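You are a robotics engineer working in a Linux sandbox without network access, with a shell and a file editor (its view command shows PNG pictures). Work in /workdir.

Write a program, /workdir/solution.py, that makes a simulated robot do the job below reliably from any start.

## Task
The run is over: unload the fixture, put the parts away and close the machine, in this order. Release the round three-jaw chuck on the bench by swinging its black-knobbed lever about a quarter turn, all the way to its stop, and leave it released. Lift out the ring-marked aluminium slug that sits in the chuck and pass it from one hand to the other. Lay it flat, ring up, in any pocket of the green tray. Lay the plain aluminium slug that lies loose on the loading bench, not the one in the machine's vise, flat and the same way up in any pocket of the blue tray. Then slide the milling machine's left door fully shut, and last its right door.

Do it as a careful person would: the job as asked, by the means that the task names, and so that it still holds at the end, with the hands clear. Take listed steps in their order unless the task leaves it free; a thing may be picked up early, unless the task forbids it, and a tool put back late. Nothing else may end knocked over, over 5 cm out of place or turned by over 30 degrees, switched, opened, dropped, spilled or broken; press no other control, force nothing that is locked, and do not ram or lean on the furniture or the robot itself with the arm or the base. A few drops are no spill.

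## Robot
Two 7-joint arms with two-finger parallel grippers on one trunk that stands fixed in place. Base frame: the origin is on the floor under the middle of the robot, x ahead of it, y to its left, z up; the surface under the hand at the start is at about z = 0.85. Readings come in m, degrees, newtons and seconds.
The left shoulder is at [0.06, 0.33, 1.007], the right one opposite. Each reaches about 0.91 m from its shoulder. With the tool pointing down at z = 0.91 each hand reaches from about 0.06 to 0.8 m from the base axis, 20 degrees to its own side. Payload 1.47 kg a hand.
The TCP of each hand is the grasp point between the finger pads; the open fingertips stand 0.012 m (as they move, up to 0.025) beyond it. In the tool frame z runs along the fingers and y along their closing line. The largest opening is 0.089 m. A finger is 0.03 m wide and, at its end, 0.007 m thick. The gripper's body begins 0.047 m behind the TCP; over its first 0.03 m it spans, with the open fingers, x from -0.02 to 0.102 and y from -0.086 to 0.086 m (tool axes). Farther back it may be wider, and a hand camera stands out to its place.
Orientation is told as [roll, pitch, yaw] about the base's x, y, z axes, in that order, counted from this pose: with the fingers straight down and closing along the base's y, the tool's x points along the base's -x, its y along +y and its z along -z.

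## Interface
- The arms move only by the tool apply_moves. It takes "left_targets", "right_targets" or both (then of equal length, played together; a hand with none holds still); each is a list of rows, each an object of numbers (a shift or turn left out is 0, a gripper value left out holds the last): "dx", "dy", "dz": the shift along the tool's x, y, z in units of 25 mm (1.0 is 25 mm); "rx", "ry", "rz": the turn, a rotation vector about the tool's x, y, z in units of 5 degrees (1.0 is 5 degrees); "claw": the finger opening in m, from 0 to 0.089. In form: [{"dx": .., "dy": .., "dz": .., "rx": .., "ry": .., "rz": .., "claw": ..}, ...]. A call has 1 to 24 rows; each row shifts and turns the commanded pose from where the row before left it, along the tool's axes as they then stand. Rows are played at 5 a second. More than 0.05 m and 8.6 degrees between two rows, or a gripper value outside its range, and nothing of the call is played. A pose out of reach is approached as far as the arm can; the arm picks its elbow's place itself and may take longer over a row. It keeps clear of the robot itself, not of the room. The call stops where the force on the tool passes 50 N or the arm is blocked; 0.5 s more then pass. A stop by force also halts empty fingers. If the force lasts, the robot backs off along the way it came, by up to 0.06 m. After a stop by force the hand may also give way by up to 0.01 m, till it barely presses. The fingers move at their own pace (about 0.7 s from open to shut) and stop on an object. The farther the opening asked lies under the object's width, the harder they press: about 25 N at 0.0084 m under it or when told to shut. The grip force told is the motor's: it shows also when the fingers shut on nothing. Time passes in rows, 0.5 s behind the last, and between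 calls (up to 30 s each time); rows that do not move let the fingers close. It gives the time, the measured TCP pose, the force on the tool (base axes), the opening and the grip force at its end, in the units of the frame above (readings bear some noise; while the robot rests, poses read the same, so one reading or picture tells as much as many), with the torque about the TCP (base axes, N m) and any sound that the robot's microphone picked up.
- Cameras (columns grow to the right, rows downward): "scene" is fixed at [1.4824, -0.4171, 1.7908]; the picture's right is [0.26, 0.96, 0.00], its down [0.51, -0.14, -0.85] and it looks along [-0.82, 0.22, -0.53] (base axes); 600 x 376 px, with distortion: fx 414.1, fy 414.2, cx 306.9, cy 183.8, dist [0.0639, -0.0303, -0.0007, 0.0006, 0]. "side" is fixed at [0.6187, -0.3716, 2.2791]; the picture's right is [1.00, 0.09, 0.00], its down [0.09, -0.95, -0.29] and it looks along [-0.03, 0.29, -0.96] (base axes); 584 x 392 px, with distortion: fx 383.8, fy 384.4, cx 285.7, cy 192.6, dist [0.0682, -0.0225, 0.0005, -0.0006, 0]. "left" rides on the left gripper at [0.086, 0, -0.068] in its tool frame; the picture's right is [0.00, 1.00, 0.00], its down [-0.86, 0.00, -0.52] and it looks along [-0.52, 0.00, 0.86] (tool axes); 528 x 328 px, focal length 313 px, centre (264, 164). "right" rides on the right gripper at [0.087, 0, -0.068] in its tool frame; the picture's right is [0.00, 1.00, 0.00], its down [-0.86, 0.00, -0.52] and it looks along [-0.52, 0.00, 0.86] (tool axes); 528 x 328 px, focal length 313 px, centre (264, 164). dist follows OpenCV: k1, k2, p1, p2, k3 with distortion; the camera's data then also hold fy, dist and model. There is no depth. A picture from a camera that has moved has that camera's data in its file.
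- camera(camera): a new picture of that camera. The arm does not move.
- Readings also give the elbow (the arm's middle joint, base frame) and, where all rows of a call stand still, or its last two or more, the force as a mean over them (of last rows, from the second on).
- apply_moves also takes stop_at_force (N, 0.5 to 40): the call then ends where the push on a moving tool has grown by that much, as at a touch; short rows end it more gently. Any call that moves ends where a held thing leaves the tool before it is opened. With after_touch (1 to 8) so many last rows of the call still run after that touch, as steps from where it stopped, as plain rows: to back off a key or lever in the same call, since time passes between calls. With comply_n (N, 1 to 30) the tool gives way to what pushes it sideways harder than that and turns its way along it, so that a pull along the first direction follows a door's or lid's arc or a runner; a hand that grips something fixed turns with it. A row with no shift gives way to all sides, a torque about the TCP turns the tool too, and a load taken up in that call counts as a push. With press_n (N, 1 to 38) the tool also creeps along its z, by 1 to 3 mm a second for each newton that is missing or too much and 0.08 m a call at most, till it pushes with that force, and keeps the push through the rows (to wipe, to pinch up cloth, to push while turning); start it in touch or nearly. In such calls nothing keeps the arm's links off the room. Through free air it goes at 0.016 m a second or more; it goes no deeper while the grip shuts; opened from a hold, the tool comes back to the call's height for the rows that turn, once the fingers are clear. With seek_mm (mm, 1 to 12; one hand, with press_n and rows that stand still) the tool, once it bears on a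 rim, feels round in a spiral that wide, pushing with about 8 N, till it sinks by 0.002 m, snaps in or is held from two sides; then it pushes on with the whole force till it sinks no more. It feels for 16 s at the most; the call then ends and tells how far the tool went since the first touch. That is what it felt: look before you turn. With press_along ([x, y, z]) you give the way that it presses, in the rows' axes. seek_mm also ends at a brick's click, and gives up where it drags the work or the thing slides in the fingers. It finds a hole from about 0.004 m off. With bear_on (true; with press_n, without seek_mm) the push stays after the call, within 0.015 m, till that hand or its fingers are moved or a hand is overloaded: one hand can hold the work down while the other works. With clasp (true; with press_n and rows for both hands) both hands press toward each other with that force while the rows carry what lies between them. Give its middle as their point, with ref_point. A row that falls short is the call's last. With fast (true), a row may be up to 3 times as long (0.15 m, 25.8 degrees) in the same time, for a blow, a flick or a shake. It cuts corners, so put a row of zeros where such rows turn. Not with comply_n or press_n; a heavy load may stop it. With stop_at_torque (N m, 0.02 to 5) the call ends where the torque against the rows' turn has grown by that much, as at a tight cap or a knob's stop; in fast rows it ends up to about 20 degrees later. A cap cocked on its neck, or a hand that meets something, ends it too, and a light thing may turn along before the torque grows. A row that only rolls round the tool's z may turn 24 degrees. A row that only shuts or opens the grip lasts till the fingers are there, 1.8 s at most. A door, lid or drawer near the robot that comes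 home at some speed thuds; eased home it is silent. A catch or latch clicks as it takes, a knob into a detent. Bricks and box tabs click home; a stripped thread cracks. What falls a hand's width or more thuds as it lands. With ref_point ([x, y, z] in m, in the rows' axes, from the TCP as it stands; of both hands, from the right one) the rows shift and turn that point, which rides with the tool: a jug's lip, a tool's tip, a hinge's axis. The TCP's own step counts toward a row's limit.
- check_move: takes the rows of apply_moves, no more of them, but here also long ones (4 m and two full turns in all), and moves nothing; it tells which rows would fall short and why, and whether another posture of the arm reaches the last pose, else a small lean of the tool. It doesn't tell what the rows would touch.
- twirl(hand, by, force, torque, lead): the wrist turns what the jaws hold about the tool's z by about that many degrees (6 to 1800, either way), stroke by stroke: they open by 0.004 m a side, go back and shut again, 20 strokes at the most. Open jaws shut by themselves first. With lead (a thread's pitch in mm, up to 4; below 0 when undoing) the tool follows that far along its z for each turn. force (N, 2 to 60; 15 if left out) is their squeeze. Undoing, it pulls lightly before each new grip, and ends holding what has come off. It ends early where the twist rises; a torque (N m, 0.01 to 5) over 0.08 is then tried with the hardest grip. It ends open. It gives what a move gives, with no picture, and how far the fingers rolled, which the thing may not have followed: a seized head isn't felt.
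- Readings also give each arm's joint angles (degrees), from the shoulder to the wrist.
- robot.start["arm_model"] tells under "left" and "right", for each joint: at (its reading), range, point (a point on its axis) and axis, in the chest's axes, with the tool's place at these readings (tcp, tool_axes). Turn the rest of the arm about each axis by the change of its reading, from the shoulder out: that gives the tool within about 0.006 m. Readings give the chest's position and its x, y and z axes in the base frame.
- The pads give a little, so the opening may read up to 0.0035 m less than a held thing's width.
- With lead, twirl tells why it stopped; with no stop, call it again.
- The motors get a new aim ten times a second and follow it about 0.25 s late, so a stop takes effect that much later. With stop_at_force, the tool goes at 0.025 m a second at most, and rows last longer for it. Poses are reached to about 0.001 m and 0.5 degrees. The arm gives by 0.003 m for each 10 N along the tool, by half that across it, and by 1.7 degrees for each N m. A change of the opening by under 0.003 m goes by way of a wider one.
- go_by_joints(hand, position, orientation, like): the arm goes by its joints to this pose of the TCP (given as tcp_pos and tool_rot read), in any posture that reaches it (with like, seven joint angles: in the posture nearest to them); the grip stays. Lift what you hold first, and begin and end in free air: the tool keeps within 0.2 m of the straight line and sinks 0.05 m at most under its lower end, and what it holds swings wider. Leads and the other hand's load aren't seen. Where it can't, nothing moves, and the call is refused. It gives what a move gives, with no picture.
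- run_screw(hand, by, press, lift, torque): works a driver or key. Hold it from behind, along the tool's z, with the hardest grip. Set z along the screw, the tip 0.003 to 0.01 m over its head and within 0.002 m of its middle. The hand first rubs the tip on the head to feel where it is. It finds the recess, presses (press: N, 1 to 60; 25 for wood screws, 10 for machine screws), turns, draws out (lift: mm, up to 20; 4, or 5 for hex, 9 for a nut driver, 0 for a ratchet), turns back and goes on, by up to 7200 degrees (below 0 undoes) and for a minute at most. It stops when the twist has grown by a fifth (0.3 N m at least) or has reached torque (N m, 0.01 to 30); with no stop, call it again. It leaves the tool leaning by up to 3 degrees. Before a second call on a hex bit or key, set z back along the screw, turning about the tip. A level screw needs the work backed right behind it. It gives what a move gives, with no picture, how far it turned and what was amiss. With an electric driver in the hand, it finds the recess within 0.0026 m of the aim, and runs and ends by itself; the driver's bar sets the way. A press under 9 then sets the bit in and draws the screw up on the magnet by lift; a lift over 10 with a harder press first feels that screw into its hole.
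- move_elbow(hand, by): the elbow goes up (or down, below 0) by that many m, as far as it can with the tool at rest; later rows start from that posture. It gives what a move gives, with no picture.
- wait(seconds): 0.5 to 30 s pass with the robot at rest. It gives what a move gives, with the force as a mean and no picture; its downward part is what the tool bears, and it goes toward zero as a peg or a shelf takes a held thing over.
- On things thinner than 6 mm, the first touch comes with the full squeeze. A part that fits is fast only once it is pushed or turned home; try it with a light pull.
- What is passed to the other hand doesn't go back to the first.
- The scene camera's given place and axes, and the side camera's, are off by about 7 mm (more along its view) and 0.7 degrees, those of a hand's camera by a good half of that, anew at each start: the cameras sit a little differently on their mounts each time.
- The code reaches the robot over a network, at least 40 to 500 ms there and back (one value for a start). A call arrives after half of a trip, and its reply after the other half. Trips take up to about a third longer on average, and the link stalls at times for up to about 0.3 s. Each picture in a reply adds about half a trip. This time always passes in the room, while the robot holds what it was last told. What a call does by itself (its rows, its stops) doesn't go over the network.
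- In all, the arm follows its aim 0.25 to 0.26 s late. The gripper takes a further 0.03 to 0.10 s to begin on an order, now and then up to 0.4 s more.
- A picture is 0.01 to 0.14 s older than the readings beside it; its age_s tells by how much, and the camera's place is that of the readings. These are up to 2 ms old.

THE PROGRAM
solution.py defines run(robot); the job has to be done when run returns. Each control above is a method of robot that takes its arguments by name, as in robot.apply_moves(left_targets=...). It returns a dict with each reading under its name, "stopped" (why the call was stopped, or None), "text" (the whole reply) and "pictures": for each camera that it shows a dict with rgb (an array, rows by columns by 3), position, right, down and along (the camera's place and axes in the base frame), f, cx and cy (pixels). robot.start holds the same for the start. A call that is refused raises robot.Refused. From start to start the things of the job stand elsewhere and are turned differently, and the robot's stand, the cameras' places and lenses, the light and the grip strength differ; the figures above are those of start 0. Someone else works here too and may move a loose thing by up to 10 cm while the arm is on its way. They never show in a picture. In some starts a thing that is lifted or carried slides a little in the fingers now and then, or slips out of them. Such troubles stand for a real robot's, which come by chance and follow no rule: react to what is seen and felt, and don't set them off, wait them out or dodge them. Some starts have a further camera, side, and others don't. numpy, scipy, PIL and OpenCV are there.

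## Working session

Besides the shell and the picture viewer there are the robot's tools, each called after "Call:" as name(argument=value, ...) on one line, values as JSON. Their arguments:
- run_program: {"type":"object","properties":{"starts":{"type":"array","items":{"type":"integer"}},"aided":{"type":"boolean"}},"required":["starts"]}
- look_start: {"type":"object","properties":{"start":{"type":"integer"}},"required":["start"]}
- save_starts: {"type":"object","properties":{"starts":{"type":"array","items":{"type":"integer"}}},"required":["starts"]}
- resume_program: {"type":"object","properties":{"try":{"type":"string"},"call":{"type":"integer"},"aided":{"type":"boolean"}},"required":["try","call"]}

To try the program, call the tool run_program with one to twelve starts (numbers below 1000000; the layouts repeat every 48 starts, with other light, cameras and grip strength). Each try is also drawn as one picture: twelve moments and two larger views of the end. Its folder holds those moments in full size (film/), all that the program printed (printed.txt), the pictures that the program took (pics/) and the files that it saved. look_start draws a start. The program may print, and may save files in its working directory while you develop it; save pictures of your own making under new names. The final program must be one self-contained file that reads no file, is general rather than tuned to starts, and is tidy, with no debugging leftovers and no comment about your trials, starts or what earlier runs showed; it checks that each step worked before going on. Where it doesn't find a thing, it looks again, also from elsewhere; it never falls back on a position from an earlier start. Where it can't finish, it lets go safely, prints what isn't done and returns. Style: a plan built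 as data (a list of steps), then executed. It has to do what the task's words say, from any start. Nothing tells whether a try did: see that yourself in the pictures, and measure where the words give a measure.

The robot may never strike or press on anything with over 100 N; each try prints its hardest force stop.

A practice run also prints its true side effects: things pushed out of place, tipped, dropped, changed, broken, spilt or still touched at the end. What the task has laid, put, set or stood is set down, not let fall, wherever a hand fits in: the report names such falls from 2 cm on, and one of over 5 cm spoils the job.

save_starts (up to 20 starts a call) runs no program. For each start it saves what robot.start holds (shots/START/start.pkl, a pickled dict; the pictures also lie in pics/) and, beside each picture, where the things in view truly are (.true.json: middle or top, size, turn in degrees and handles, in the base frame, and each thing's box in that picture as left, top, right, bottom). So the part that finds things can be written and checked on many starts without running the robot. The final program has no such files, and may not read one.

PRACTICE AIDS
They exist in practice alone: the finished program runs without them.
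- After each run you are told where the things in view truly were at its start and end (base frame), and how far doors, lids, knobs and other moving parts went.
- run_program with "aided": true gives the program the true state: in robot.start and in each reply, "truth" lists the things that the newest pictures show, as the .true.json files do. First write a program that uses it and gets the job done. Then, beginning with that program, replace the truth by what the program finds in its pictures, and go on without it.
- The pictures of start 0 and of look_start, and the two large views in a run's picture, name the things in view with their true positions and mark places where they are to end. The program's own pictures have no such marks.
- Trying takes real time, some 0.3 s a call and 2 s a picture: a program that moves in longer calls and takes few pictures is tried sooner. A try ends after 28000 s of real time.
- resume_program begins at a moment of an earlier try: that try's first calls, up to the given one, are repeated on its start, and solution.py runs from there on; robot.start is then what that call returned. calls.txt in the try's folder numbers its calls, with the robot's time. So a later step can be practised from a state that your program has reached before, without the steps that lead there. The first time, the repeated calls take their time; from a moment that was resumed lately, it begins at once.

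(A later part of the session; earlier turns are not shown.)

```bash
cd /workdir && cat src/c_find.py src/d_door.py
```

```text
class Map:
    """A level grid over the bench; rows run along x, columns along y."""

    def __init__(self, middle=(0.54, 0.1), reach=(0.38, 0.75), cell=0.002):
        self.cell = cell
        self.xs, self.ys = (m + np.arange(-r, r + cell / 2, cell) for m, r in zip(middle, reach))
        self.places = grid(self.xs, self.ys, [0.0]).reshape(len(self.xs), len(self.ys), 3)

    def paint(self, view, image, z):
        """An image of a view laid out at height z, and the cells that the view has in sight."""
        pixels = self.cell * view.focal / max(view.origin[2] - z, 0.05)
        if pixels > 1.6:
            image = cv2.GaussianBlur(image, (0, 0), 0.35 * pixels)
        values, seen = view.values(image, self.places + z * Z)
        return values, cv2.erode((seen > 0.99).astype(np.float32), np.ones((3, 3)))

    def offsets(self, reach):
        """The x and y offsets of a square stencil's cells from its middle."""
        count = int(np.ceil(reach / self.cell))
        return np.mgrid[-count:count + 1, -count:count + 1] * self.cell

    def peaks(self, values, count, spacing):
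        """The places and values of the highest peaks."""
        values, found = values.copy(), []
        for _ in range(count):
            cell = np.unravel_index(values.argmax(), values.shape)
            found.append((self.places[cell], values[cell]))
            values[np.linalg.norm(self.places - self.places[cell], axis=2) < spacing] = -np.inf
        return found

    def circles(self, views, z, radius):
        """For each cell, how well the views show a level circle about it (1 at best)."""
        dx, dy = self.offsets(radius + 2 * self.cell)
        band = np.maximum(1 - np.abs(np.hypot(dx, dy) - radius) / self.cell, 0)
        band /= band.sum()
        double = 2 * np.arctan2(dy, dx)
        votes, sight = 0, 0
        for view in views:
            grey, seen = self.paint(view, view.grey, z)
            gy, gx = slopes(grey).transpose(2, 0, 1)
            weight = seen / (gx ** 2 + gy ** 2 + 9)
            votes = (votes + spread((gx ** 2 - gy ** 2) * weight, band * np.cos(double))
                     + spread(2 * gx * gy * weight, band * np.sin(double)))
            sight = sight + spread(seen, band)
        return votes / np.maximum(sight, 0.8)

    def room(self, views, unseen_is_free=False):
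        """For each cell, how far the bare bench reaches round it."""
        taken = np.zeros(self.places.shape[:2], bool)
        known = np.full_like(taken, unseen_is_free)
        for view in views:
            rgb, seen = self.paint(view, view.rgb, BENCH + 0.01)
            grey = rgb.mean(2)
            edge = np.linalg.norm(slopes(grey), axis=2) > 8
            taken |= (seen > 0) & (edge | (grey < 55) | (np.ptp(rgb, axis=2) > 0.3 * grey))
            known |= seen > 0
        taken = cv2.medianBlur(taken.astype(np.uint8), 3) > 0
        return cv2.distanceTransform((known & ~taken).astype(np.uint8), cv2.DIST_L2, 5) * self.cell

    def at(self, values, points):
        """The values of the cells under these points, zero outside."""
        return sample(values, ((points[..., :2] - self.places[0, 0, :2]) / self.cell + 0.5)[..., ::-1])


def spread(values, stencil):
    return cv2.filter2D(values, -1, stencil.astype(np.float32), borderType=cv2.BORDER_CONSTANT)


# --------------------------------------------------------------------------- slugs

Slug = namedtuple("Slug", "middle axis clarity")


def spokes(axes, count):
    """Outward and lengthwise directions round circles with these axes."""
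    first = np.cross(axes, [0.48, 0.36, 0.001])
    first /= np.linalg.norm(first, axis=-1, keepdims=True)
    second = np.cross(axes, first)
    angles = np.linspace(0, 2 * np.pi, count, endpoint=False)[:, None]
    first, second = first[..., None, :], second[..., None, :]
    return (np.cos(angles) * first + np.sin(angles) * second,
            np.cos(angles) * second - np.sin(angles) * first)


def slug_clarity(views, middles, axes):
    """How clearly the views show a slug's rims in each of these poses."""
    axes = np.broadcast_to(axes, middles.shape)
    outwards, along = spokes(axes, 40)
    total, sight = 0, 0
    for view in views:
        eye = view.origin - middles
        up = (np.sign((eye * axes).sum(1))[:, None] * axes)[:, None]
        facing = (eye[:, None] * outwards).sum(2) > SLUG_RADIUS
        wall = SLUG_HEIGHT / 2 - SLUG_CHAMFER
        for height, radius, weight in ((SLUG_HEIGHT / 2, SLUG_RADIUS - SLUG_CHAMFER, 1.0),
                                       (wall, SLUG_RADIUS, 0.5 * facing), (-wall, SLUG_RADIUS, facing)):
            edge, seen = view.edges(middles[:, None] + height * up + radius * outwards, outwards, along)
            total = total + (edge * seen * weight).sum(1)
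            sight = sight + (seen * weight).sum(1)
    return total / np.maximum(sight, 40)


def fit_flat_slug(views, near, reach=0.004, rise=0.0):
    """The flat slug round a place that best follows the views' edges."""
    middle, clarity = best_fit(lambda rows: slug_clarity(views, rows, Z), near,
                               (reach, reach, rise), (0.001, 0.001, 0.002))
    return Slug(middle, Z, clarity)


def flat_slugs(views, area):
    """Slugs that lie flat on the bench or in a tray, the clearest first."""
    z = BENCH + SLUG_HEIGHT / 2
    places = area.peaks(area.circles(views, BENCH + SLUG_HEIGHT + 0.002, SLUG_RADIUS - 0.001), 5, 0.02)
    slugs = [fit_flat_slug(views, at_height(place, z)) for place, _ in places]
    return sorted(slugs, key=lambda slug: -slug.clarity)


def fit_held_slug(view, offset, pitch=0.0):
    """The slug between a hand's fingers: its middle in the tool frame, and how far it has
    swivelled about the closing line."""
    def poses(rows):
        middles = rows[:, :3] @ view.tool.T + view.tcp
        angles = np.radians(rows[:, 3:])
        return middles, (np.cos(angles) * Z + np.sin(angles) * X) @ view.tool.T

    row, clarity = best_fit(lambda rows: slug_clarity([view], *poses(rows)), np.append(offset, pitch),
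                            (0.009, 0, 0.012, 20), (0.001, 0.001, 0.001, 4))
    return row[:3], row[3], clarity


def ring_clarity(views, slug):
    """How clearly the best view shows a ring on the slug's upper face (1 at best)."""
    outwards, along = spokes(slug.axis, 32)
    face = slug.middle + slug.axis * SLUG_HEIGHT / 2
    shifts = around(np.zeros(2), (0.007, 0.007), (0.0005, 0.0005)) @ outwards[[0, 8]]
    best = 0
    for view, radius in itertools.product(views, RING_RADIUS + np.arange(-0.0015, 0.002, 0.0005)):
        across, lengthwise, seen = view.crossing(face + shifts[:, None] + radius * outwards, outwards, along)
        best = max(best, ((across ** 2 - lengthwise ** 2) / (across ** 2 + lengthwise ** 2 + 2) * seen).mean(1).max())
    return best


# --------------------------------------------------------------------------- chuck

def darkness(views, points):
    """Mean darkness (0 to 1) over the last but one axis of the points."""
    total, sight = 0, 0
    for view in views:
        grey, seen = view.values(view.grey, points)
        total = total + (np.clip((100 - grey) / 50, 0, 1) * seen).sum(-1)
        sight = sight + seen.sum(-1)
    return total / np.maximum(sight, points.shape[-2] / 2)


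def find_chuck(views):
    """The chuck's axis and how clearly it shows: a dark foot, and above it the rims of the
    plate and of the slug."""
    bench = Map()
    rims = (bench.circles(views, CHUCK_PLATE, CHUCK_PLATE_RADIUS)
            + bench.circles(views, CHUCK_PLATE + SLUG_HEIGHT, SLUG_RADIUS - SLUG_CHAMFER))
    skirt = 0.074 * heading(np.arange(0, 360, 10)) + (BENCH + 0.015) * Z
    return max(((place, (votes + darkness(views, place + skirt)) / 3) for place, votes in bench.peaks(rims, 6, 0.03)),
               key=lambda pair: pair[1])


def find_jaws(views, chuck):
    """The azimuth of one of the three jaws."""
    angles = np.arange(0, 120)
    bars = heading(angles[:, None, None] + np.array([0, 120, 240])[:, None]) * np.linspace(0.04, 0.058, 6)[:, None]
    dark = darkness(views, at_height(chuck, CHUCK_PLATE + 0.012) + bars.reshape(len(angles), -1, 3))
    return np.degrees(np.angle((dark - dark.mean()) @ np.exp(3j * np.radians(angles)))) / 3


def knob_contrast(views, places):
    """How much darker a knob at each place would be than what surrounds it."""
    total, count = 0, 0
    for view in views:
        sight = places - view.origin
        outwards, _ = spokes(sight / np.linalg.norm(sight, axis=1, keepdims=True), 16)
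        inner, outer = (darkness([view], places[:, None] + radius * outwards)
                        for radius in (0.8 * KNOB_RADIUS, 1.7 * KNOB_RADIUS))
        seen = view.values(view.grey, places)[1]
        total, count = total + (inner - outer) * seen, count + seen
    return total / np.maximum(count, 1)


def find_knob(views, chuck):
    """The middle of the lever's knob, and its contrast."""
    places = around(at_height(chuck, KNOB_MIDDLE), (0.16, 0.16, 0), (0.002, 0.002, 1))
    places = places[np.abs(np.linalg.norm((places - chuck)[:, :2], axis=1) - 0.13) < 0.03]
    contrast = knob_contrast(views, places)
    best = places[contrast.argmax()]
    core = (contrast > 0.85 * contrast.max()) & (np.linalg.norm(places - best, axis=1) < KNOB_RADIUS)
    return places[core].mean(0), contrast.max()


# --------------------------------------------------------------------------- trays

Tray = namedtuple("Tray", "middle yaw match")


def tint(view, colour):
    """How surely each pixel has a tray's colour (0 to 1)."""
    hue, saturation, value = cv2.cvtColor(view.rgb, cv2.COLOR_RGB2HSV).transpose(2, 0, 1)
    low, high = TRAY_HUES[colour]
    return (np.clip((saturation - 0.13) / 0.16, 0, 1) * np.clip((value - 15) / 15, 0, 1)
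            * ((hue > low) & (hue < high))).astype(np.float32)


def tray_points(rows, local):
    """Points given in a tray's own axes, for trays given as rows of x, y and yaw."""
    local = np.asarray(local, float)
    u, v = heading(rows[..., 2:3]), heading(rows[..., 2:3] + 90)
    return (rows * (1, 1, 0))[..., None, :] + local[:, :1] * u + local[:, 1:2] * v + local[:, 2:] * Z


def tray_match(views, tints, row):
    """The share of a tray's inside and surround that have the colour they should."""
    inside = grid(*[np.linspace(-h + 0.005, h - 0.005, 25) for h in TRAY_HALF], [TRAY_RIM])
    outside = tray_border(0.02)[0] + TRAY_RIM * Z
    shares = []
    for local, wanted in ((inside, 1), (outside, 0)):
        pairs = [view.values(image, tray_points(row, local)) for view, image in zip(views, tints)]
        right = sum((np.abs(value - wanted) < 0.5) @ seen for value, seen in pairs)
        shares.append(right / max(sum(seen.sum() for _, seen in pairs), 0.1 * len(local)))
    return shares


def tray_border(margin=0.0):
    """Points round a tray's outline in its own axes, with outward and lengthwise directions."""
    rows = []
    for (out, along), (depth, length) in (((X, Y), TRAY_HALF), ((Y, X), TRAY_HALF[::-1])):
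        for side, place in itertools.product((-1, 1), np.arange(-length + 0.008, length - 0.006, 0.006)):
            rows.append((side * (depth + margin) * out + place * along, side * out, along))
    return np.array(rows).transpose(1, 0, 2)


def fit_tray(views, colour, row, reach=0.006, swing=4):
    """The tray pose near a row of x, y and yaw whose outline best follows the colour's edge."""
    tints = [tint(view, colour) for view in views]
    fields = [slopes(image) for image in tints]
    border, outwards, along = tray_border()

    def score(rows):
        points = tray_points(rows, border)
        out, run = (tray_points(rows * (0, 0, 1), local) for local in (outwards, along))
        total = 0
        for view, field in zip(views, fields):
            facing = ((view.origin - points) * out).sum(-1, keepdims=True) > 0
            across, _, seen = view.crossing(points + np.where(facing, BENCH + 0.001, TRAY_RIM - 0.001) * Z,
                                            out, run, field)
            total = total + (np.maximum(-across, 0) * seen).sum(1)
        return total

    row, _ = best_fit(score, row, (reach, reach, swing), (0.001, 0.001, 1))
    return Tray(row * (1, 1, 0), row[2], tray_match(views, tints, row))


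def find_tray(views, colour):
    """The tray of this colour, wherever the views show it."""
    bench = Map(cell=0.004)
    evidence = 0
    for view in views:
        values, seen = bench.paint(view, tint(view, colour), TRAY_RIM - 0.005)
        evidence = evidence + (2 * values - 1) * seen
    evidence = np.clip(evidence, -1, 1).astype(np.float32)
    dx, dy = bench.offsets(np.linalg.norm(TRAY_HALF) + 0.015)
    best = (-np.inf, None)
    for yaw in range(0, 180, 3):
        (cos, sin, _) = heading(yaw)
        beyond = np.maximum(np.abs(dx * cos + dy * sin) - TRAY_HALF[0], np.abs(dy * cos - dx * sin) - TRAY_HALF[1])
        votes = spread(evidence, np.where(beyond < 0, 1, np.where(beyond < 0.012, -0.3, 0)))
        cell = np.unravel_index(votes.argmax(), votes.shape)
        best = max(best, (votes[cell], at_height(bench.places[cell], yaw)), key=lambda pair: pair[0])
    return fit_tray(views, colour, best[1])


def pockets(tray):
    """The middles of a tray's pocket floors."""
    return tray_points(at_height(tray.middle, tray.yaw), [(u, v, TRAY_FLOOR) for u, v in POCKETS])


# --------------------------------------------------------------------------- door handles

def handle_clarity(views, places):
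    """How well views from one height show an upright chrome bar before a black stile at each
    place. Such a bar mirrors the room in bands that lie alike in all of the views."""
    line = places[:, None] * (1, 1, 0) + np.linspace(HANDLE_GRIP - 0.02, HANDLE_GRIP + 0.17, 24)[:, None] * Z
    looks, bands = [], []
    for view in views:
        aside = np.cross(Z, places - view.origin)[:, None]
        aside *= HANDLE_RADIUS / np.linalg.norm(aside, axis=2, keepdims=True)
        sides = np.array([-aside, aside])
        rims = np.sqrt(np.abs(view.crossing(line + 0.95 * sides, sides, Z)[0])).mean((0, 2)) / 4
        backing = darkness([view], line + 1.5 * sides).max(0)
        shine = 1 - darkness([view], line + 0.5 * sides).max(0)
        looks.append((0.3 + rims) * (0.15 + backing) * shine)
        colours = np.mean([view.values(view.rgb, line + share * sides)[0] for share in (0.25, 0.45, 0.65)], 0)
        bands.append(colours - colours.mean(2, keepdims=True))
    shared = np.mean([(a * b).mean((2, 3)) for a, b in itertools.combinations(bands, 2)], 0)
    agreement = shared / (np.mean([(band ** 2).mean((2, 3)) for band in bands], 0) + 150)
    return np.mean(looks, 0) * np.maximum(agreement.min(0), 0)


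def find_handle(views, near, reach):
    """The place of a door handle within this reach of a place, and how clearly it shows."""
    return best_fit(lambda rows: handle_clarity(views, rows), at_height(near, HANDLE_GRIP),
                    (*reach, 0), (0.005, 0.002, 1))
```

```bash
cd /workdir && cat src/e_arm.py src/f_job.py dev/hook.py dev/lib.py short.sh build.sh
```

```text
# --------------------------------------------------------------------------- arms

WIDE_OPEN = 0.088
TOOL_AT_ZERO = np.diag([-1.0, 1.0, -1.0])


class Mishap(Setback):
    """Something went wrong that a new attempt may put right."""


class Arm:
    """One arm: its readings, its kinematics, its moves and its camera."""

    def __init__(self, robot, side, readings):
        self.robot, self.side, self.readings = robot, side, readings
        self.sign = 1 if side == "left" else -1
        self.holding = False
        self.mount, self.cast = np.zeros(4), colour_cast(robot.start["pictures"][side])
        model = robot.start["arm_model"][side]
        chest, origin = np.array(robot.start["chest axes"]).T, np.array(robot.start["chest position"])
        self.model_joints, self.limits = np.array(model["at"]), np.array(model["range"], float)
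        self.joint_points = np.array(model["point"]) @ chest.T + origin
        self.joint_axes = np.array(model["axis"]) @ chest.T
        self.model_tcp = chest @ model["tcp"] + origin
        self.model_tool = chest @ np.array(model["tool_axes"]).T

    def read(self, name):
        return np.array(self.readings[f"{self.side}_{name}"], float)

    @property
    def tcp(self):
        return self.read("tcp_pos")

    @property
    def tool(self):
        return Rotation.from_euler("xyz", self.read("tool_rot"), degrees=True).as_matrix() @ TOOL_AT_ZERO

    @property
    def opening(self):
        return float(self.read("gripper_width"))

    def outward(self, place):
        """The azimuth from the shoulder to a place."""
        return azimuth(place - self.joint_points[0])

    def forward(self, joints):
        """TCP, tool axes, and each joint's point and axis at these joint angles."""
        turns = Rotation.from_rotvec(self.joint_axes * np.radians(joints - self.model_joints)[:, None]).as_matrix()
        spin, shift, points, axes = np.eye(3), np.zeros(3), [], []
        for matrix, point, axis in zip(turns, self.joint_points, self.joint_axes):
            points.append(spin @ point + shift)
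            axes.append(spin @ axis)
            shift, spin = shift + spin @ (point - matrix @ point), spin @ matrix
        return spin @ self.model_tcp + shift, spin @ self.model_tool, np.array(points), np.array(axes)

    def posture(self, tcp, tool):
        """Joint angles that reach a pose with the elbow up and a little bent, or None."""
        joints = np.array([-self.sign * self.outward(tcp), 20, 0, 90, 0, 60, 0])
        low, high = self.limits[:, 0] + 5, self.limits[:, 1] - 5
        low[3] = 32
        for _ in range(40):
            place, axes, points, directions = self.forward(joints)
            error = np.r_[tcp - place, 0.3 * Rotation.from_matrix(tool @ axes.T).as_rotvec()]
            if np.linalg.norm(error) < 0.0005:
                return joints
            jacobian = np.vstack([np.cross(directions, place - points).T, 0.3 * directions.T])
            jacobian[:, 2] = 0
            change = jacobian.T @ np.linalg.solve(jacobian @ jacobian.T + 2e-4 * np.eye(6), error)
            joints = np.clip(joints + np.degrees(change) * min(1, 0.4 / np.abs(change).max()), low, high)
        return None

    def reaches(self, tcp, tool):
        return self.posture(tcp, tool) is not None

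    def command(self, control, **arguments):
        """Call a control of the robot; tell why it was stopped, if it was."""
        self.readings.update(getattr(self.robot, control)(**arguments))
        self.check_hold()
        return self.readings["stopped"]

    def check_hold(self):
        if self.holding and not self.pinches(2 * SLUG_RADIUS):
            self.holding = False
            raise Mishap(f"the slug left the {self.side} hand")

    def pinches(self, width):
        return abs(self.opening - width) < 0.005

    def move(self, *poses, step=0.03, **options):
        """Straight lines through poses (TCP, tool axes); tell why they were stopped, if they were."""
        rows, (tcp, tool) = [], (self.tcp, self.tool)
        for goal, goal_tool in poses:
            spin = Rotation.from_matrix(tool.T @ goal_tool).as_rotvec()
            count = int(np.ceil(max(np.linalg.norm(goal - tcp) / step, np.degrees(np.linalg.norm(spin)) / 8, 1)))
            for index in range(count):
                axes = tool @ Rotation.from_rotvec(spin * index / count).as_matrix()
                numbers = np.r_[axes.T @ (goal - tcp) / 0.025, np.degrees(spin) / 5] / count
                rows.append(dict(zip(("dx", "dy", "dz", "rx", "ry", "rz"), numbers.tolist())))
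            tcp, tool = goal, goal_tool
        for first in range(0, len(rows), 24):
            stopped = self.command("apply_moves", **{f"{self.side}_targets": rows[first:first + 24]}, **options)
            if stopped:
                return stopped
        return None

    def go(self, tcp, tool=None, **options):
        """A straight move that has to arrive."""
        tool = self.tool if tool is None else tool
        stopped = self.move((tcp, tool), **options)
        if stopped or np.linalg.norm(self.tcp - tcp) > 0.012:
            raise Mishap(f"the {self.side} hand did not arrive ({stopped or 'it fell short'})")

    def feel(self, tcp, force, step=0.003):
        """A slow straight move that ends at a touch; tell whether it touched."""
        return self.move((tcp, self.tool), step=step, stop_at_force=force) is not None

    def travel(self, tcp, tool, splits=3):
        """Through free air by the joints, in hops that stay close to the straight line."""
        goal, start, here = self.posture(tcp, tool), self.read("joint angles"), self.tcp
        if goal is None:
            raise Mishap(f"the {self.side} hand cannot reach {np.round(tcp, 2)}")
        shares = np.linspace(0, 1, 9)[:, None]
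        path = np.array([self.forward(joints)[0] for joints in start + shares * (goal - start)])
        strays = (np.linalg.norm(path - (here + shares * (tcp - here)), axis=1).max() > 0.06
                  or path[:, 2].min() < min(here[2], tcp[2]) - 0.012)
        if strays and splits and np.linalg.norm(tcp - here) > 0.1:
            half = Rotation.from_rotvec(Rotation.from_matrix(self.tool.T @ tool).as_rotvec() / 2).as_matrix()
            if self.reaches((here + tcp) / 2, self.tool @ half):
                self.travel((here + tcp) / 2, self.tool @ half, splits - 1)
                return self.travel(tcp, tool, splits - 1)
        angles = Rotation.from_matrix(tool @ TOOL_AT_ZERO).as_euler("xyz", degrees=True)
        try:
            stopped = self.command("go_by_joints", hand=self.side, position=tcp.tolist(),
                                   orientation=angles.tolist(), like=goal.tolist())
        except self.robot.Refused:
            return self.go(tcp, tool)
        if stopped:
            raise Mishap(f"the {self.side} hand did not arrive ({stopped})")

    def rise(self, z):
        """Straight up to at least this height."""
        if self.tcp[2] < z - 0.005:
            self.move((at_height(self.tcp, z), self.tool))

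    def claw(self, opening):
        """Set the fingers; with an opening above zero they let go."""
        if opening > 0:
            self.holding = False
        if opening == 0 or abs(self.opening - opening) > 0.002:
            self.command("apply_moves", **{f"{self.side}_targets": [{"claw": opening}]})

    def grip_slug(self):
        self.claw(0)
        self.holding = self.pinches(2 * SLUG_RADIUS)
        if not self.holding:
            raise Mishap(f"the {self.side} hand did not get hold of the slug")

    def picture(self):
        """The latest pose with a new picture, as View takes them."""
        return self.robot.camera(camera=self.side)["pictures"][self.side], self.tcp, self.tool, self.opening

    def view(self, shot):
        return View(*shot, self.mount, self.cast)

    def look(self):
        return self.view(self.picture())

    def look_down(self, place, height, towards=None):
        """Take a picture from straight above a place."""
        tool = aim(self.outward(place) if towards is None else towards, CAMERA_TILT)
        self.travel(at_height(place, BENCH + height) - tool @ CAMERA_PLACE, tool)
        return self.look()

    def park(self):
        self.rise(CARRY_HEIGHT)
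        self.travel(np.array([0.40, 0.40 * self.sign, 1.16]), aim(0, CAMERA_TILT))


# --------------------------------------------------------------------------- the job

ATTEMPTS = 6
DEEP_GRIP = np.array([-0.006, 0, 0.012])  # the slug's middle in the tool frame: clear of the chuck's jaws
SHALLOW_GRIP = np.array([0, 0, 0.021])    # leaves the fingertips above a tray's rim
SIDE_GRIP = np.array([-0.001, 0, 0.012])
SLUG_SEEN = 0.62


def attempts(action, recover):
    """Do an action; after a mishap, recover and do it again."""
    for _ in range(ATTEMPTS):
        try:
            return action()
        except Mishap as mishap:
            last = mishap
            print(f"Trying again: {mishap}.")
            recover()
    raise Setback(last)


class Job:
    def __init__(self, robot):
        self.readings = dict(robot.start)
        self.arms = {side: Arm(robot, side, self.readings) for side in ("left", "right")}
        self.overview = []
        self.chuck = None
        self.trays, self.slugs, self.handles = {}, {}, {}

    # ----- looking

    def survey(self):
        first = {side: (self.readings["pictures"][side], arm.tcp, arm.tool, arm.opening)
                 for side, arm in self.arms.items()}
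        for side, arm in self.arms.items():
            arm.travel(np.array([0.37, 0.34 * arm.sign, 1.22]), aim(0, CAMERA_TILT))
            shots = [first[side], arm.picture()]
            arm.mount, _ = fit_mount([arm.view(shot) for shot in shots])
            self.overview += [arm.view(shot) for shot in shots]
        self.chuck, clarity = find_chuck(self.overview)
        note("chuck", self.chuck, clarity)
        for colour in TRAY_HUES:
            self.trays[colour] = find_tray(self.overview, colour)
            note(colour, self.trays[colour])
        slugs = [slug for slug in flat_slugs(self.overview, Map()) if apart(slug.middle, self.chuck) > 0.1]
        note("plain", slugs[0], slugs[1].clarity)
        self.slugs["plain"] = slugs[0].middle

    # ----- chuck

    def release_chuck(self, side):
        arm = self.arms[side]
        view = arm.look_down(self.chuck, 0.28)
        self.chuck, clarity = find_chuck([view])
        self.chuck = at_height(fit_flat_slug([view], at_height(self.chuck, CHUCK_PLATE + SLUG_HEIGHT / 2)).middle, 0)
        self.jaw = find_jaws([view], self.chuck)
        knob, contrast = find_knob([view], self.chuck)
        note("chuck", self.chuck, clarity, "jaw", self.jaw, "knob", knob, contrast)
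        lead = wrap(azimuth(knob - self.chuck) - 45 - arm.outward(self.chuck), 180) + 45 + arm.outward(self.chuck)
        arm.claw(0.05)
        arm.travel(at_height(knob, CARRY_HEIGHT), aim(lead))
        knob, contrast = find_knob([arm.look()], self.chuck)
        note("knob", knob, contrast)
        start, radius, z = azimuth(knob - self.chuck), apart(knob, self.chuck), KNOB_MIDDLE + 0.012
        arm.go(at_height(knob, z), stop_at_force=8)
        arm.claw(2 * KNOB_RADIUS + 0.005)

        def arc(*angles):
            return [(at_height(self.chuck + radius * heading(start - angle), z), aim(lead - angle))
                    for angle in angles]

        stopped = (arm.move(*arc(*range(5, 81, 5)), stop_at_force=20)
                   or arm.move(*arc(*np.arange(81, 115, 1.5)), stop_at_force=12))
        swing = wrap(start - azimuth(arm.tcp - self.chuck))
        note("swing", swing, stopped)
        arm.claw(0.05)
        arm.rise(CARRY_HEIGHT + 0.015)
        note("knob", find_knob([arm.look()], self.chuck))
        self.slugs["ring-marked"] = at_height(self.chuck, CHUCK_PLATE + SLUG_HEIGHT / 2)

    # ----- slugs

    def locate(self, arm, name):
        """Hover over a slug and find it there."""
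        arm.claw(WIDE_OPEN)
        for _ in range(4):
            place = self.slugs[name]
            in_chuck = apart(place, self.chuck) < 0.01
            towards = arm.outward(place)
            if in_chuck:
                towards += wrap(self.jaw - towards, 120)
            arm.rise(CARRY_HEIGHT)
            arm.travel(at_height(place, max(CARRY_HEIGHT, place[2] + 0.075)), aim(towards))
            view = arm.look()
            if in_chuck:
                slug = fit_flat_slug([view], place, 0.01)
            else:
                slug = flat_slugs([view], Map(place[:2], (0.15, 0.15)))[0]
                if slug.clarity < SLUG_SEEN:
                    slug = flat_slugs([arm.look_down(place, 0.35)], Map(place[:2], (0.25, 0.25)))[0]
                    note("wide", name, slug)
                    if slug.clarity < SLUG_SEEN:
                        raise Setback("lost")
                    self.slugs[name] = slug.middle
                    continue
            note("located", name, slug, "ring", ring_clarity([view], slug))
            self.slugs[name] = slug.middle
            if apart(slug.middle, place) < 0.025:
                return slug, view, towards
        raise Setback("lost")

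    def pick(self, arm, slug, towards, grip):
        tool = aim(towards)
        tcp = slug.middle - tool @ grip
        arm.go(at_height(tcp, arm.tcp[2]), tool)
        arm.go(tcp, tool, stop_at_force=6)
        check = fit_flat_slug([arm.look()], slug.middle, 0.008)
        note("between", check)
        if check.clarity < SLUG_SEEN:
            raise Mishap("the slug is no longer between the fingers")
        arm.grip_slug()
        arm.go(at_height(tcp, CARRY_HEIGHT), tool, step=0.02)

    def in_hand(self, arm, name, grip, pitch=0):
        view = arm.look()
        offset, swivel, clarity = fit_held_slug(view, grip, pitch)
        note("held", name, arm.tcp + arm.tool @ offset, "offset", offset, swivel, clarity)
        return view, offset, swivel

    def meeting_place(self, giver, taker):
        """A bare spot that both hands reach, and the frame in which the slug is offered there."""
        middle = np.array([0.62, 0.05 * taker.sign, 0])
        area = Map(middle[:2], (0.2, 0.3))
        room = area.room([taker.look_down(middle, 0.38, 0)])
        spots = area.places[::5, ::5].reshape(-1, 3)
        options = []
        for yaw in (-25, -15, -5, 5):
            frame = turn(Z, yaw * giver.sign) @ turn(X, -30 * giver.sign)
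            back = -heading(giver.sign * (98 + yaw))
            fit = np.min([area.at(room, spots + distance * back) - need
                          for distance, need in ((0, 0.06), (0.07, 0.05), (0.13, 0.03))], axis=0)
            options += [(min(value, 0.03) - 0.05 * apart(spot, middle), spot, frame)
                        for value, spot in zip(fit, spots) if value > -0.02 and apart(spot, taker.joint_points[0]) < 0.7]
        for value, spot, frame in sorted(options, key=lambda option: -option[0]):
            spot = at_height(spot, BENCH + 0.07)
            taking = frame @ aim(98 * giver.sign, 100)
            if (taker.reaches(at_height(spot, CARRY_HEIGHT) + 0.015 * X, aim(taker.outward(spot)))
                    and giver.reaches(spot + 0.015 * X, frame @ aim(0))
                    and taker.reaches(spot - 0.12 * taking[:, 2] + 0.03 * Z, taking)):
                note("spot", spot, value, azimuth(frame[:, 0]))
                return spot, frame
        raise Setback("no free spot")

    def pass_slug(self, name, giver, taker):
        giver, taker = self.arms[giver], self.arms[taker]
        spot, frame = self.meeting_place(giver, taker)
        taking = frame @ aim(98 * giver.sign, 100)
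        waiting = spot - 0.12 * taking[:, 2] + 0.03 * Z

        def hand_over():
            taker.claw(0.08)
            taker.travel(waiting, taking)
            slug, view, towards = self.locate(giver, name)
            self.pick(giver, slug, towards, DEEP_GRIP)
            self.in_hand(giver, name, DEEP_GRIP)
            offering = frame @ aim(0)
            giver.travel(at_height(spot + 0.07 * heading(giver.outward(spot) + 180), CARRY_HEIGHT),
                         aim(azimuth(frame[:, 0])))
            giver.go(spot - offering @ DEEP_GRIP, offering, step=0.02)
            _, offset, swivel = self.in_hand(giver, name, DEEP_GRIP)
            tcp = giver.tcp + giver.tool @ offset - taking @ SIDE_GRIP
            taker.go(tcp - 0.06 * taking[:, 2], taking)
            taker.go(tcp, taking, stop_at_force=5)
            taker.grip_slug()
            giver.claw(0.07)
            giver.go(giver.tcp - 0.05 * giver.tool[:, 2], stop_at_force=8)

        def recover():
            self.slugs[name] = at_height(giver.tcp, BENCH + SLUG_HEIGHT / 2)
            giver.claw(WIDE_OPEN)

        attempts(hand_over, recover)
        giver.rise(CARRY_HEIGHT + 0.04)
        self.slugs[name] = at_height(spot, BENCH + SLUG_HEIGHT / 2)
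        try:
            self.in_hand(taker, name, SIDE_GRIP, -100)
            taker.go(at_height(taker.tcp, BENCH + 0.05), aim(azimuth(taking[:, 2]), 68))
            taker.feel(at_height(taker.tcp, BENCH + 0.015), 4)
        except Mishap as mishap:
            note(mishap)
        taker.claw(0.075)
        taker.rise(CARRY_HEIGHT)
        giver.park()

    def stow(self, name, side, colour):
        arm = self.arms[side]

        def lay():
            slug, view, towards = self.locate(arm, name)
            self.pick(arm, slug, towards, SHALLOW_GRIP)
            self.in_hand(arm, name, SHALLOW_GRIP)
            tray = self.trays[colour]
            index = min(range(len(POCKETS)), key=lambda i: apart(pockets(tray)[i], slug.middle))
            pocket = pockets(tray)[index]
            tool = aim(arm.outward(pocket))
            arm.travel(at_height(pocket - 0.03 * tool[:, 0], CARRY_HEIGHT), tool)
            for height in (TRAY_RIM + 0.012, TRAY_RIM + 0.004):
                view, offset, swivel = self.in_hand(arm, name, SHALLOW_GRIP)
                view.hide(arm.tcp + arm.tool @ offset + np.vstack([0.031 * heading(np.arange(0, 360, 20)) + z * Z for z in (-0.016, 0.016)]))
                tray = fit_tray([view], colour, at_height(tray.middle, tray.yaw), 0.008, 2)
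                note(colour, tray)
                pocket = pockets(tray)[index]
                arm.go(at_height(pocket, height + SLUG_HEIGHT / 2) - tool @ offset, tool, step=0.02)
            self.trays[colour] = tray
            arm.feel(arm.tcp - 0.025 * Z, 4)
            note("depth", arm.tcp + arm.tool @ offset - pocket)
            self.slugs[name] = pocket + SLUG_HEIGHT / 2 * Z
            arm.claw(0.072)
            arm.rise(CARRY_HEIGHT)
            view = arm.look()
            slug = fit_flat_slug([view], self.slugs[name], 0.008, 0.012)
            note("stowed", name, slug, "ring", ring_clarity([view], slug), slug.middle - self.slugs[name])

        def recover():
            self.slugs[name] = at_height(arm.tcp, BENCH + SLUG_HEIGHT / 2)
            arm.claw(WIDE_OPEN)

        attempts(lay, recover)
        arm.claw(WIDE_OPEN)
        arm.park()

    # ----- doors

    def find_handles(self):
        for side, arm in self.arms.items():
            views = []
            for y, towards in ((0.20, 20), (0.38, 0), (0.56, -20)):
                arm.travel(np.array([0.58, y * arm.sign, 1.2]), aim(towards * arm.sign, 100))
                views.append(arm.look())
            self.handles[side], clarity = find_handle(views, (0.88, 0.38 * arm.sign), (0.12, 0.3))
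            note('handle', self.handles[side], clarity)

    def shut_door(self, side):
        arm = self.arms[side]
        handle = at_height(self.handles[side], 1.11)
        shut = at_height(handle, 1.11)
        shut[1] = np.mean([place[1] for place in self.handles.values()]) + arm.sign * SHUT_HANDLE_GAP / 2

        def pose(place, back=0.0):
            tool = aim(arm.outward(place), 80)
            return place - (0.010 + back) * tool[:, 2], tool

        arm.travel(*pose(handle, 0.14))
        arm.claw(0.065)
        arm.go(*pose(handle, 0.05))
        arm.go(*pose(handle), stop_at_force=8)
        arm.claw(0)
        note("handle width", arm.opening, arm.read("wrist_force"))
        arm.claw(0.034)
        inward = -arm.sign * Y
        stopped = (arm.move(*[pose(place) for place in np.linspace(handle, shut - 0.015 * inward, 9)[1:]],
                            step=0.025, stop_at_force=30)
                   or arm.move(pose(shut + 0.02 * inward), step=0.002, stop_at_force=15))
        here = arm.tcp + 0.010 * arm.tool[:, 2]
        note("door", side, here - shut, stopped)
        arm.go(*pose(here - 0.004 * inward))
        arm.claw(0.042)
        arm.go(*pose(here - 0.004 * inward, 0.05), stop_at_force=12)
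        arm.go(*pose(here, 0.2))
        arm.claw(WIDE_OPEN)
        arm.look()
        arm.park()


PLAN = [
    ("look the bench over", Job.survey, ()),
    ("release the chuck", Job.release_chuck, ("left",)),
    ("pass the ring-marked slug from hand to hand", Job.pass_slug, ("ring-marked", "left", "right")),
    ("lay the ring-marked slug in the green tray", Job.stow, ("ring-marked", "right", "green")),
    ("lay the plain slug in the blue tray", Job.stow, ("plain", "left", "blue")),
    ("find the door handles", Job.find_handles, ()),
    ("shut the left door", Job.shut_door, ("left",)),
    ("shut the right door", Job.shut_door, ("right",)),
]


def run(robot):
    job = Job(robot)
    for index, (_, step, arguments) in enumerate(PLAN):
        try:
            step(job, *arguments)
        except (Setback, robot.Refused) as reason:
            print(f"Stopped: {reason}. Not done: {'; '.join(name for name, _, _ in PLAN[index:])}.")
            return
    print("The job is done.")


# ===== development hook (not part of the final program) =====
import sys as _sys, pickle as _pickle, traceback as _tb, time as _time
_LOG = open('log.txt', 'w'); _DATA = []; _KNOWN = {}; _STATE = {}
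np.set_printoptions(precision=4, suppress=True, linewidth=250)
def _fmt(a):
    if isinstance(a, (float, np.floating)): return '%.3f' % a
    if isinstance(a, (tuple, list)): return '(' + ' '.join(_fmt(b) for b in a) + ')'
    return str(a)[:110]
def note(*a): print('*', *[_fmt(b) for b in a], file=_LOG, flush=True)
def _truth(r):
    t = r.get('truth') or []
    t = t['things'] if isinstance(t, dict) else t
    for x in t:
        o = _KNOWN.get(x['name'])
        if o and 'top' in x and np.linalg.norm(np.subtract(x['top'], o['top'])) > 0.003:
            print('MOVED', x['name'], o['top'], o['yaw'], x['top'], x['yaw'], file=_LOG)
        _KNOWN[x['name']] = x
    return t
def _who(): return '<'.join(f.name for f in _tb.extract_stack()[::-1] if f.name not in ('_who', '_command', '_picture', 'command', 'look', 'move', 'attempts', 'run', '_run')).split('<<')[0].split('<_run')[0][:32]
_c0 = Arm.command
def _command(self, control, **k):
    try: return _c0(self, control, **k)
    finally:
        r = self.readings; _STATE['n'] = _STATE.get('n', 0) + 1
        print(_STATE['n'], _who(), self.side[0], 't', r['time_s'], self.tcp, 'F', r[self.side + '_wrist_force'], 'w', self.opening, 'q', [int(v) for v in self.read('joint angles')], (r['stopped'] or '')[:120], r.get('sound', ''), file=_LOG, flush=True)
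Arm.command = _command
def _picture(self):
    r = self.robot.camera(camera=self.side); t = _truth(r); _STATE['n'] = _STATE.get('n', 0) + 1
    shot = (dict(r['pictures'][self.side]), self.tcp, self.tool, self.opening)
    _DATA.append(dict(tag=_who(), hand=self.side, shot=shot, truth=t, known=dict(_KNOWN), holding=self.holding))
    print(_STATE['n'], 'pic', len(_DATA) - 1, *['%s %s tilt %s' % (x['name'][:5], x['centre'], x['tilt']) for x in t if 'slug' in x['name']], file=_LOG, flush=True)
    return shot
Arm.picture = _picture
_j0 = Job.__init__
def _jinit(self, robot):
    _j0(self, robot); _STATE['job'] = self; t = _truth(robot.start)
    for h, a in self.arms.items():
        if h in robot.start['pictures']:
            _DATA.append(dict(tag='start', hand=h, shot=(dict(robot.start['pictures'][h]), a.tcp, a.tool, a.opening), truth=t, known=dict(_KNOWN), holding=False))
Job.__init__ = _jinit
if 'find_handle' not in globals():
    def find_handle(views, side): return np.array(_KNOWN[side + ' sliding door']['handles'][0])
_p0 = print
def print(*a, **k):
    _p0(*a, **k)
    if 'file' not in k: _p0('PRINT', *a, file=_LOG, flush=True)
_run = run
def run(robot):
    t0 = _time.process_time()
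    try: _run(robot)
    finally:
        note('cpu', _time.process_time() - t0)
        j = _STATE['job']
        for d in _DATA:
            p = d['shot'][0]; p['rgb'] = cv2.imencode('.png', np.ascontiguousarray(p['rgb']))[1]
        _pickle.dump(dict(data=_DATA, mount={h: a.mount for h, a in j.arms.items()}, cast={h: a.cast for h, a in j.arms.items()}), open('data.pkl', 'wb'))
import sys,glob,pickle,json,numpy as np,cv2
sys.path.insert(0,'/workdir')
from tools import load,montage
from dev.base import rpy2R
np.set_printoptions(precision=2,suppress=True,linewidth=200)
exec(''.join(open(f).read() for f in sorted(glob.glob('/workdir/src/*.py'))))
MOUNT0=np.zeros(4)
def start_view(s,h,mount=MOUNT0,d=None):
    d=d or load(s)[0]
    return View(d['pictures'][h],np.array(d[h+'_tcp_pos']),rpy2R(d[h+'_tool_rot']),d[h+'_gripper_width'],mount,colour_cast(d['pictures'][h]))
def draw(v,pts=(),scale=1,crop=None,gamma=0.7):
    im=(255*np.clip(v.rgb/255,0,1)**gamma).astype(np.uint8)[:,:,::-1].copy()
    im=cv2.resize(im,None,fx=scale,fy=scale,interpolation=cv2.INTER_CUBIC)
    for i,P in enumerate(pts):
        for u in v.project(np.asarray(P,float).reshape(-1,3))*scale:
            if abs(u).max()<1e4: cv2.circle(im,(int(u[0]),int(u[1])),1,[(0,0,255),(0,255,0),(255,0,255),(0,255,255)][i%4],-1 if scale>1 else 0)
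    if crop: im=im[crop[1]*scale:crop[3]*scale,crop[0]*scale:crop[2]*scale]
    return im
def run_data(folder):
    D=pickle.load(open(folder+'/data.pkl','rb'))
    for d in D['data']:
        d['shot'][0]['rgb']=cv2.imdecode(d['shot'][0]['rgb'],1); d['mount']=D['mount'][d['hand']]; d['cast']=D['cast'][d['hand']]
    return D['data']
def V(d): return View(*d['shot'],d['mount'],d['cast'])
RING='ring-marked aluminium slug'; PLAIN='round aluminium slug'
def note(*a): pass
#!/bin/sh
# notes, truth lines and stops only
grep -E '^\*|PRINT|MOVED| pic |stopped' $1/log.txt | sed -e 's/0\.    *\]/0]/g; s/\[0\. 0\. 1\.\]//; s/the force on the tool changed.*/TOUCH/; s/ q \[[^]]*\]//' | cut -c1-${2:-170}
#!/bin/sh
cd /workdir; cat src/*.py dev/hook.py > solution.py; python -m py_compile solution.py
```

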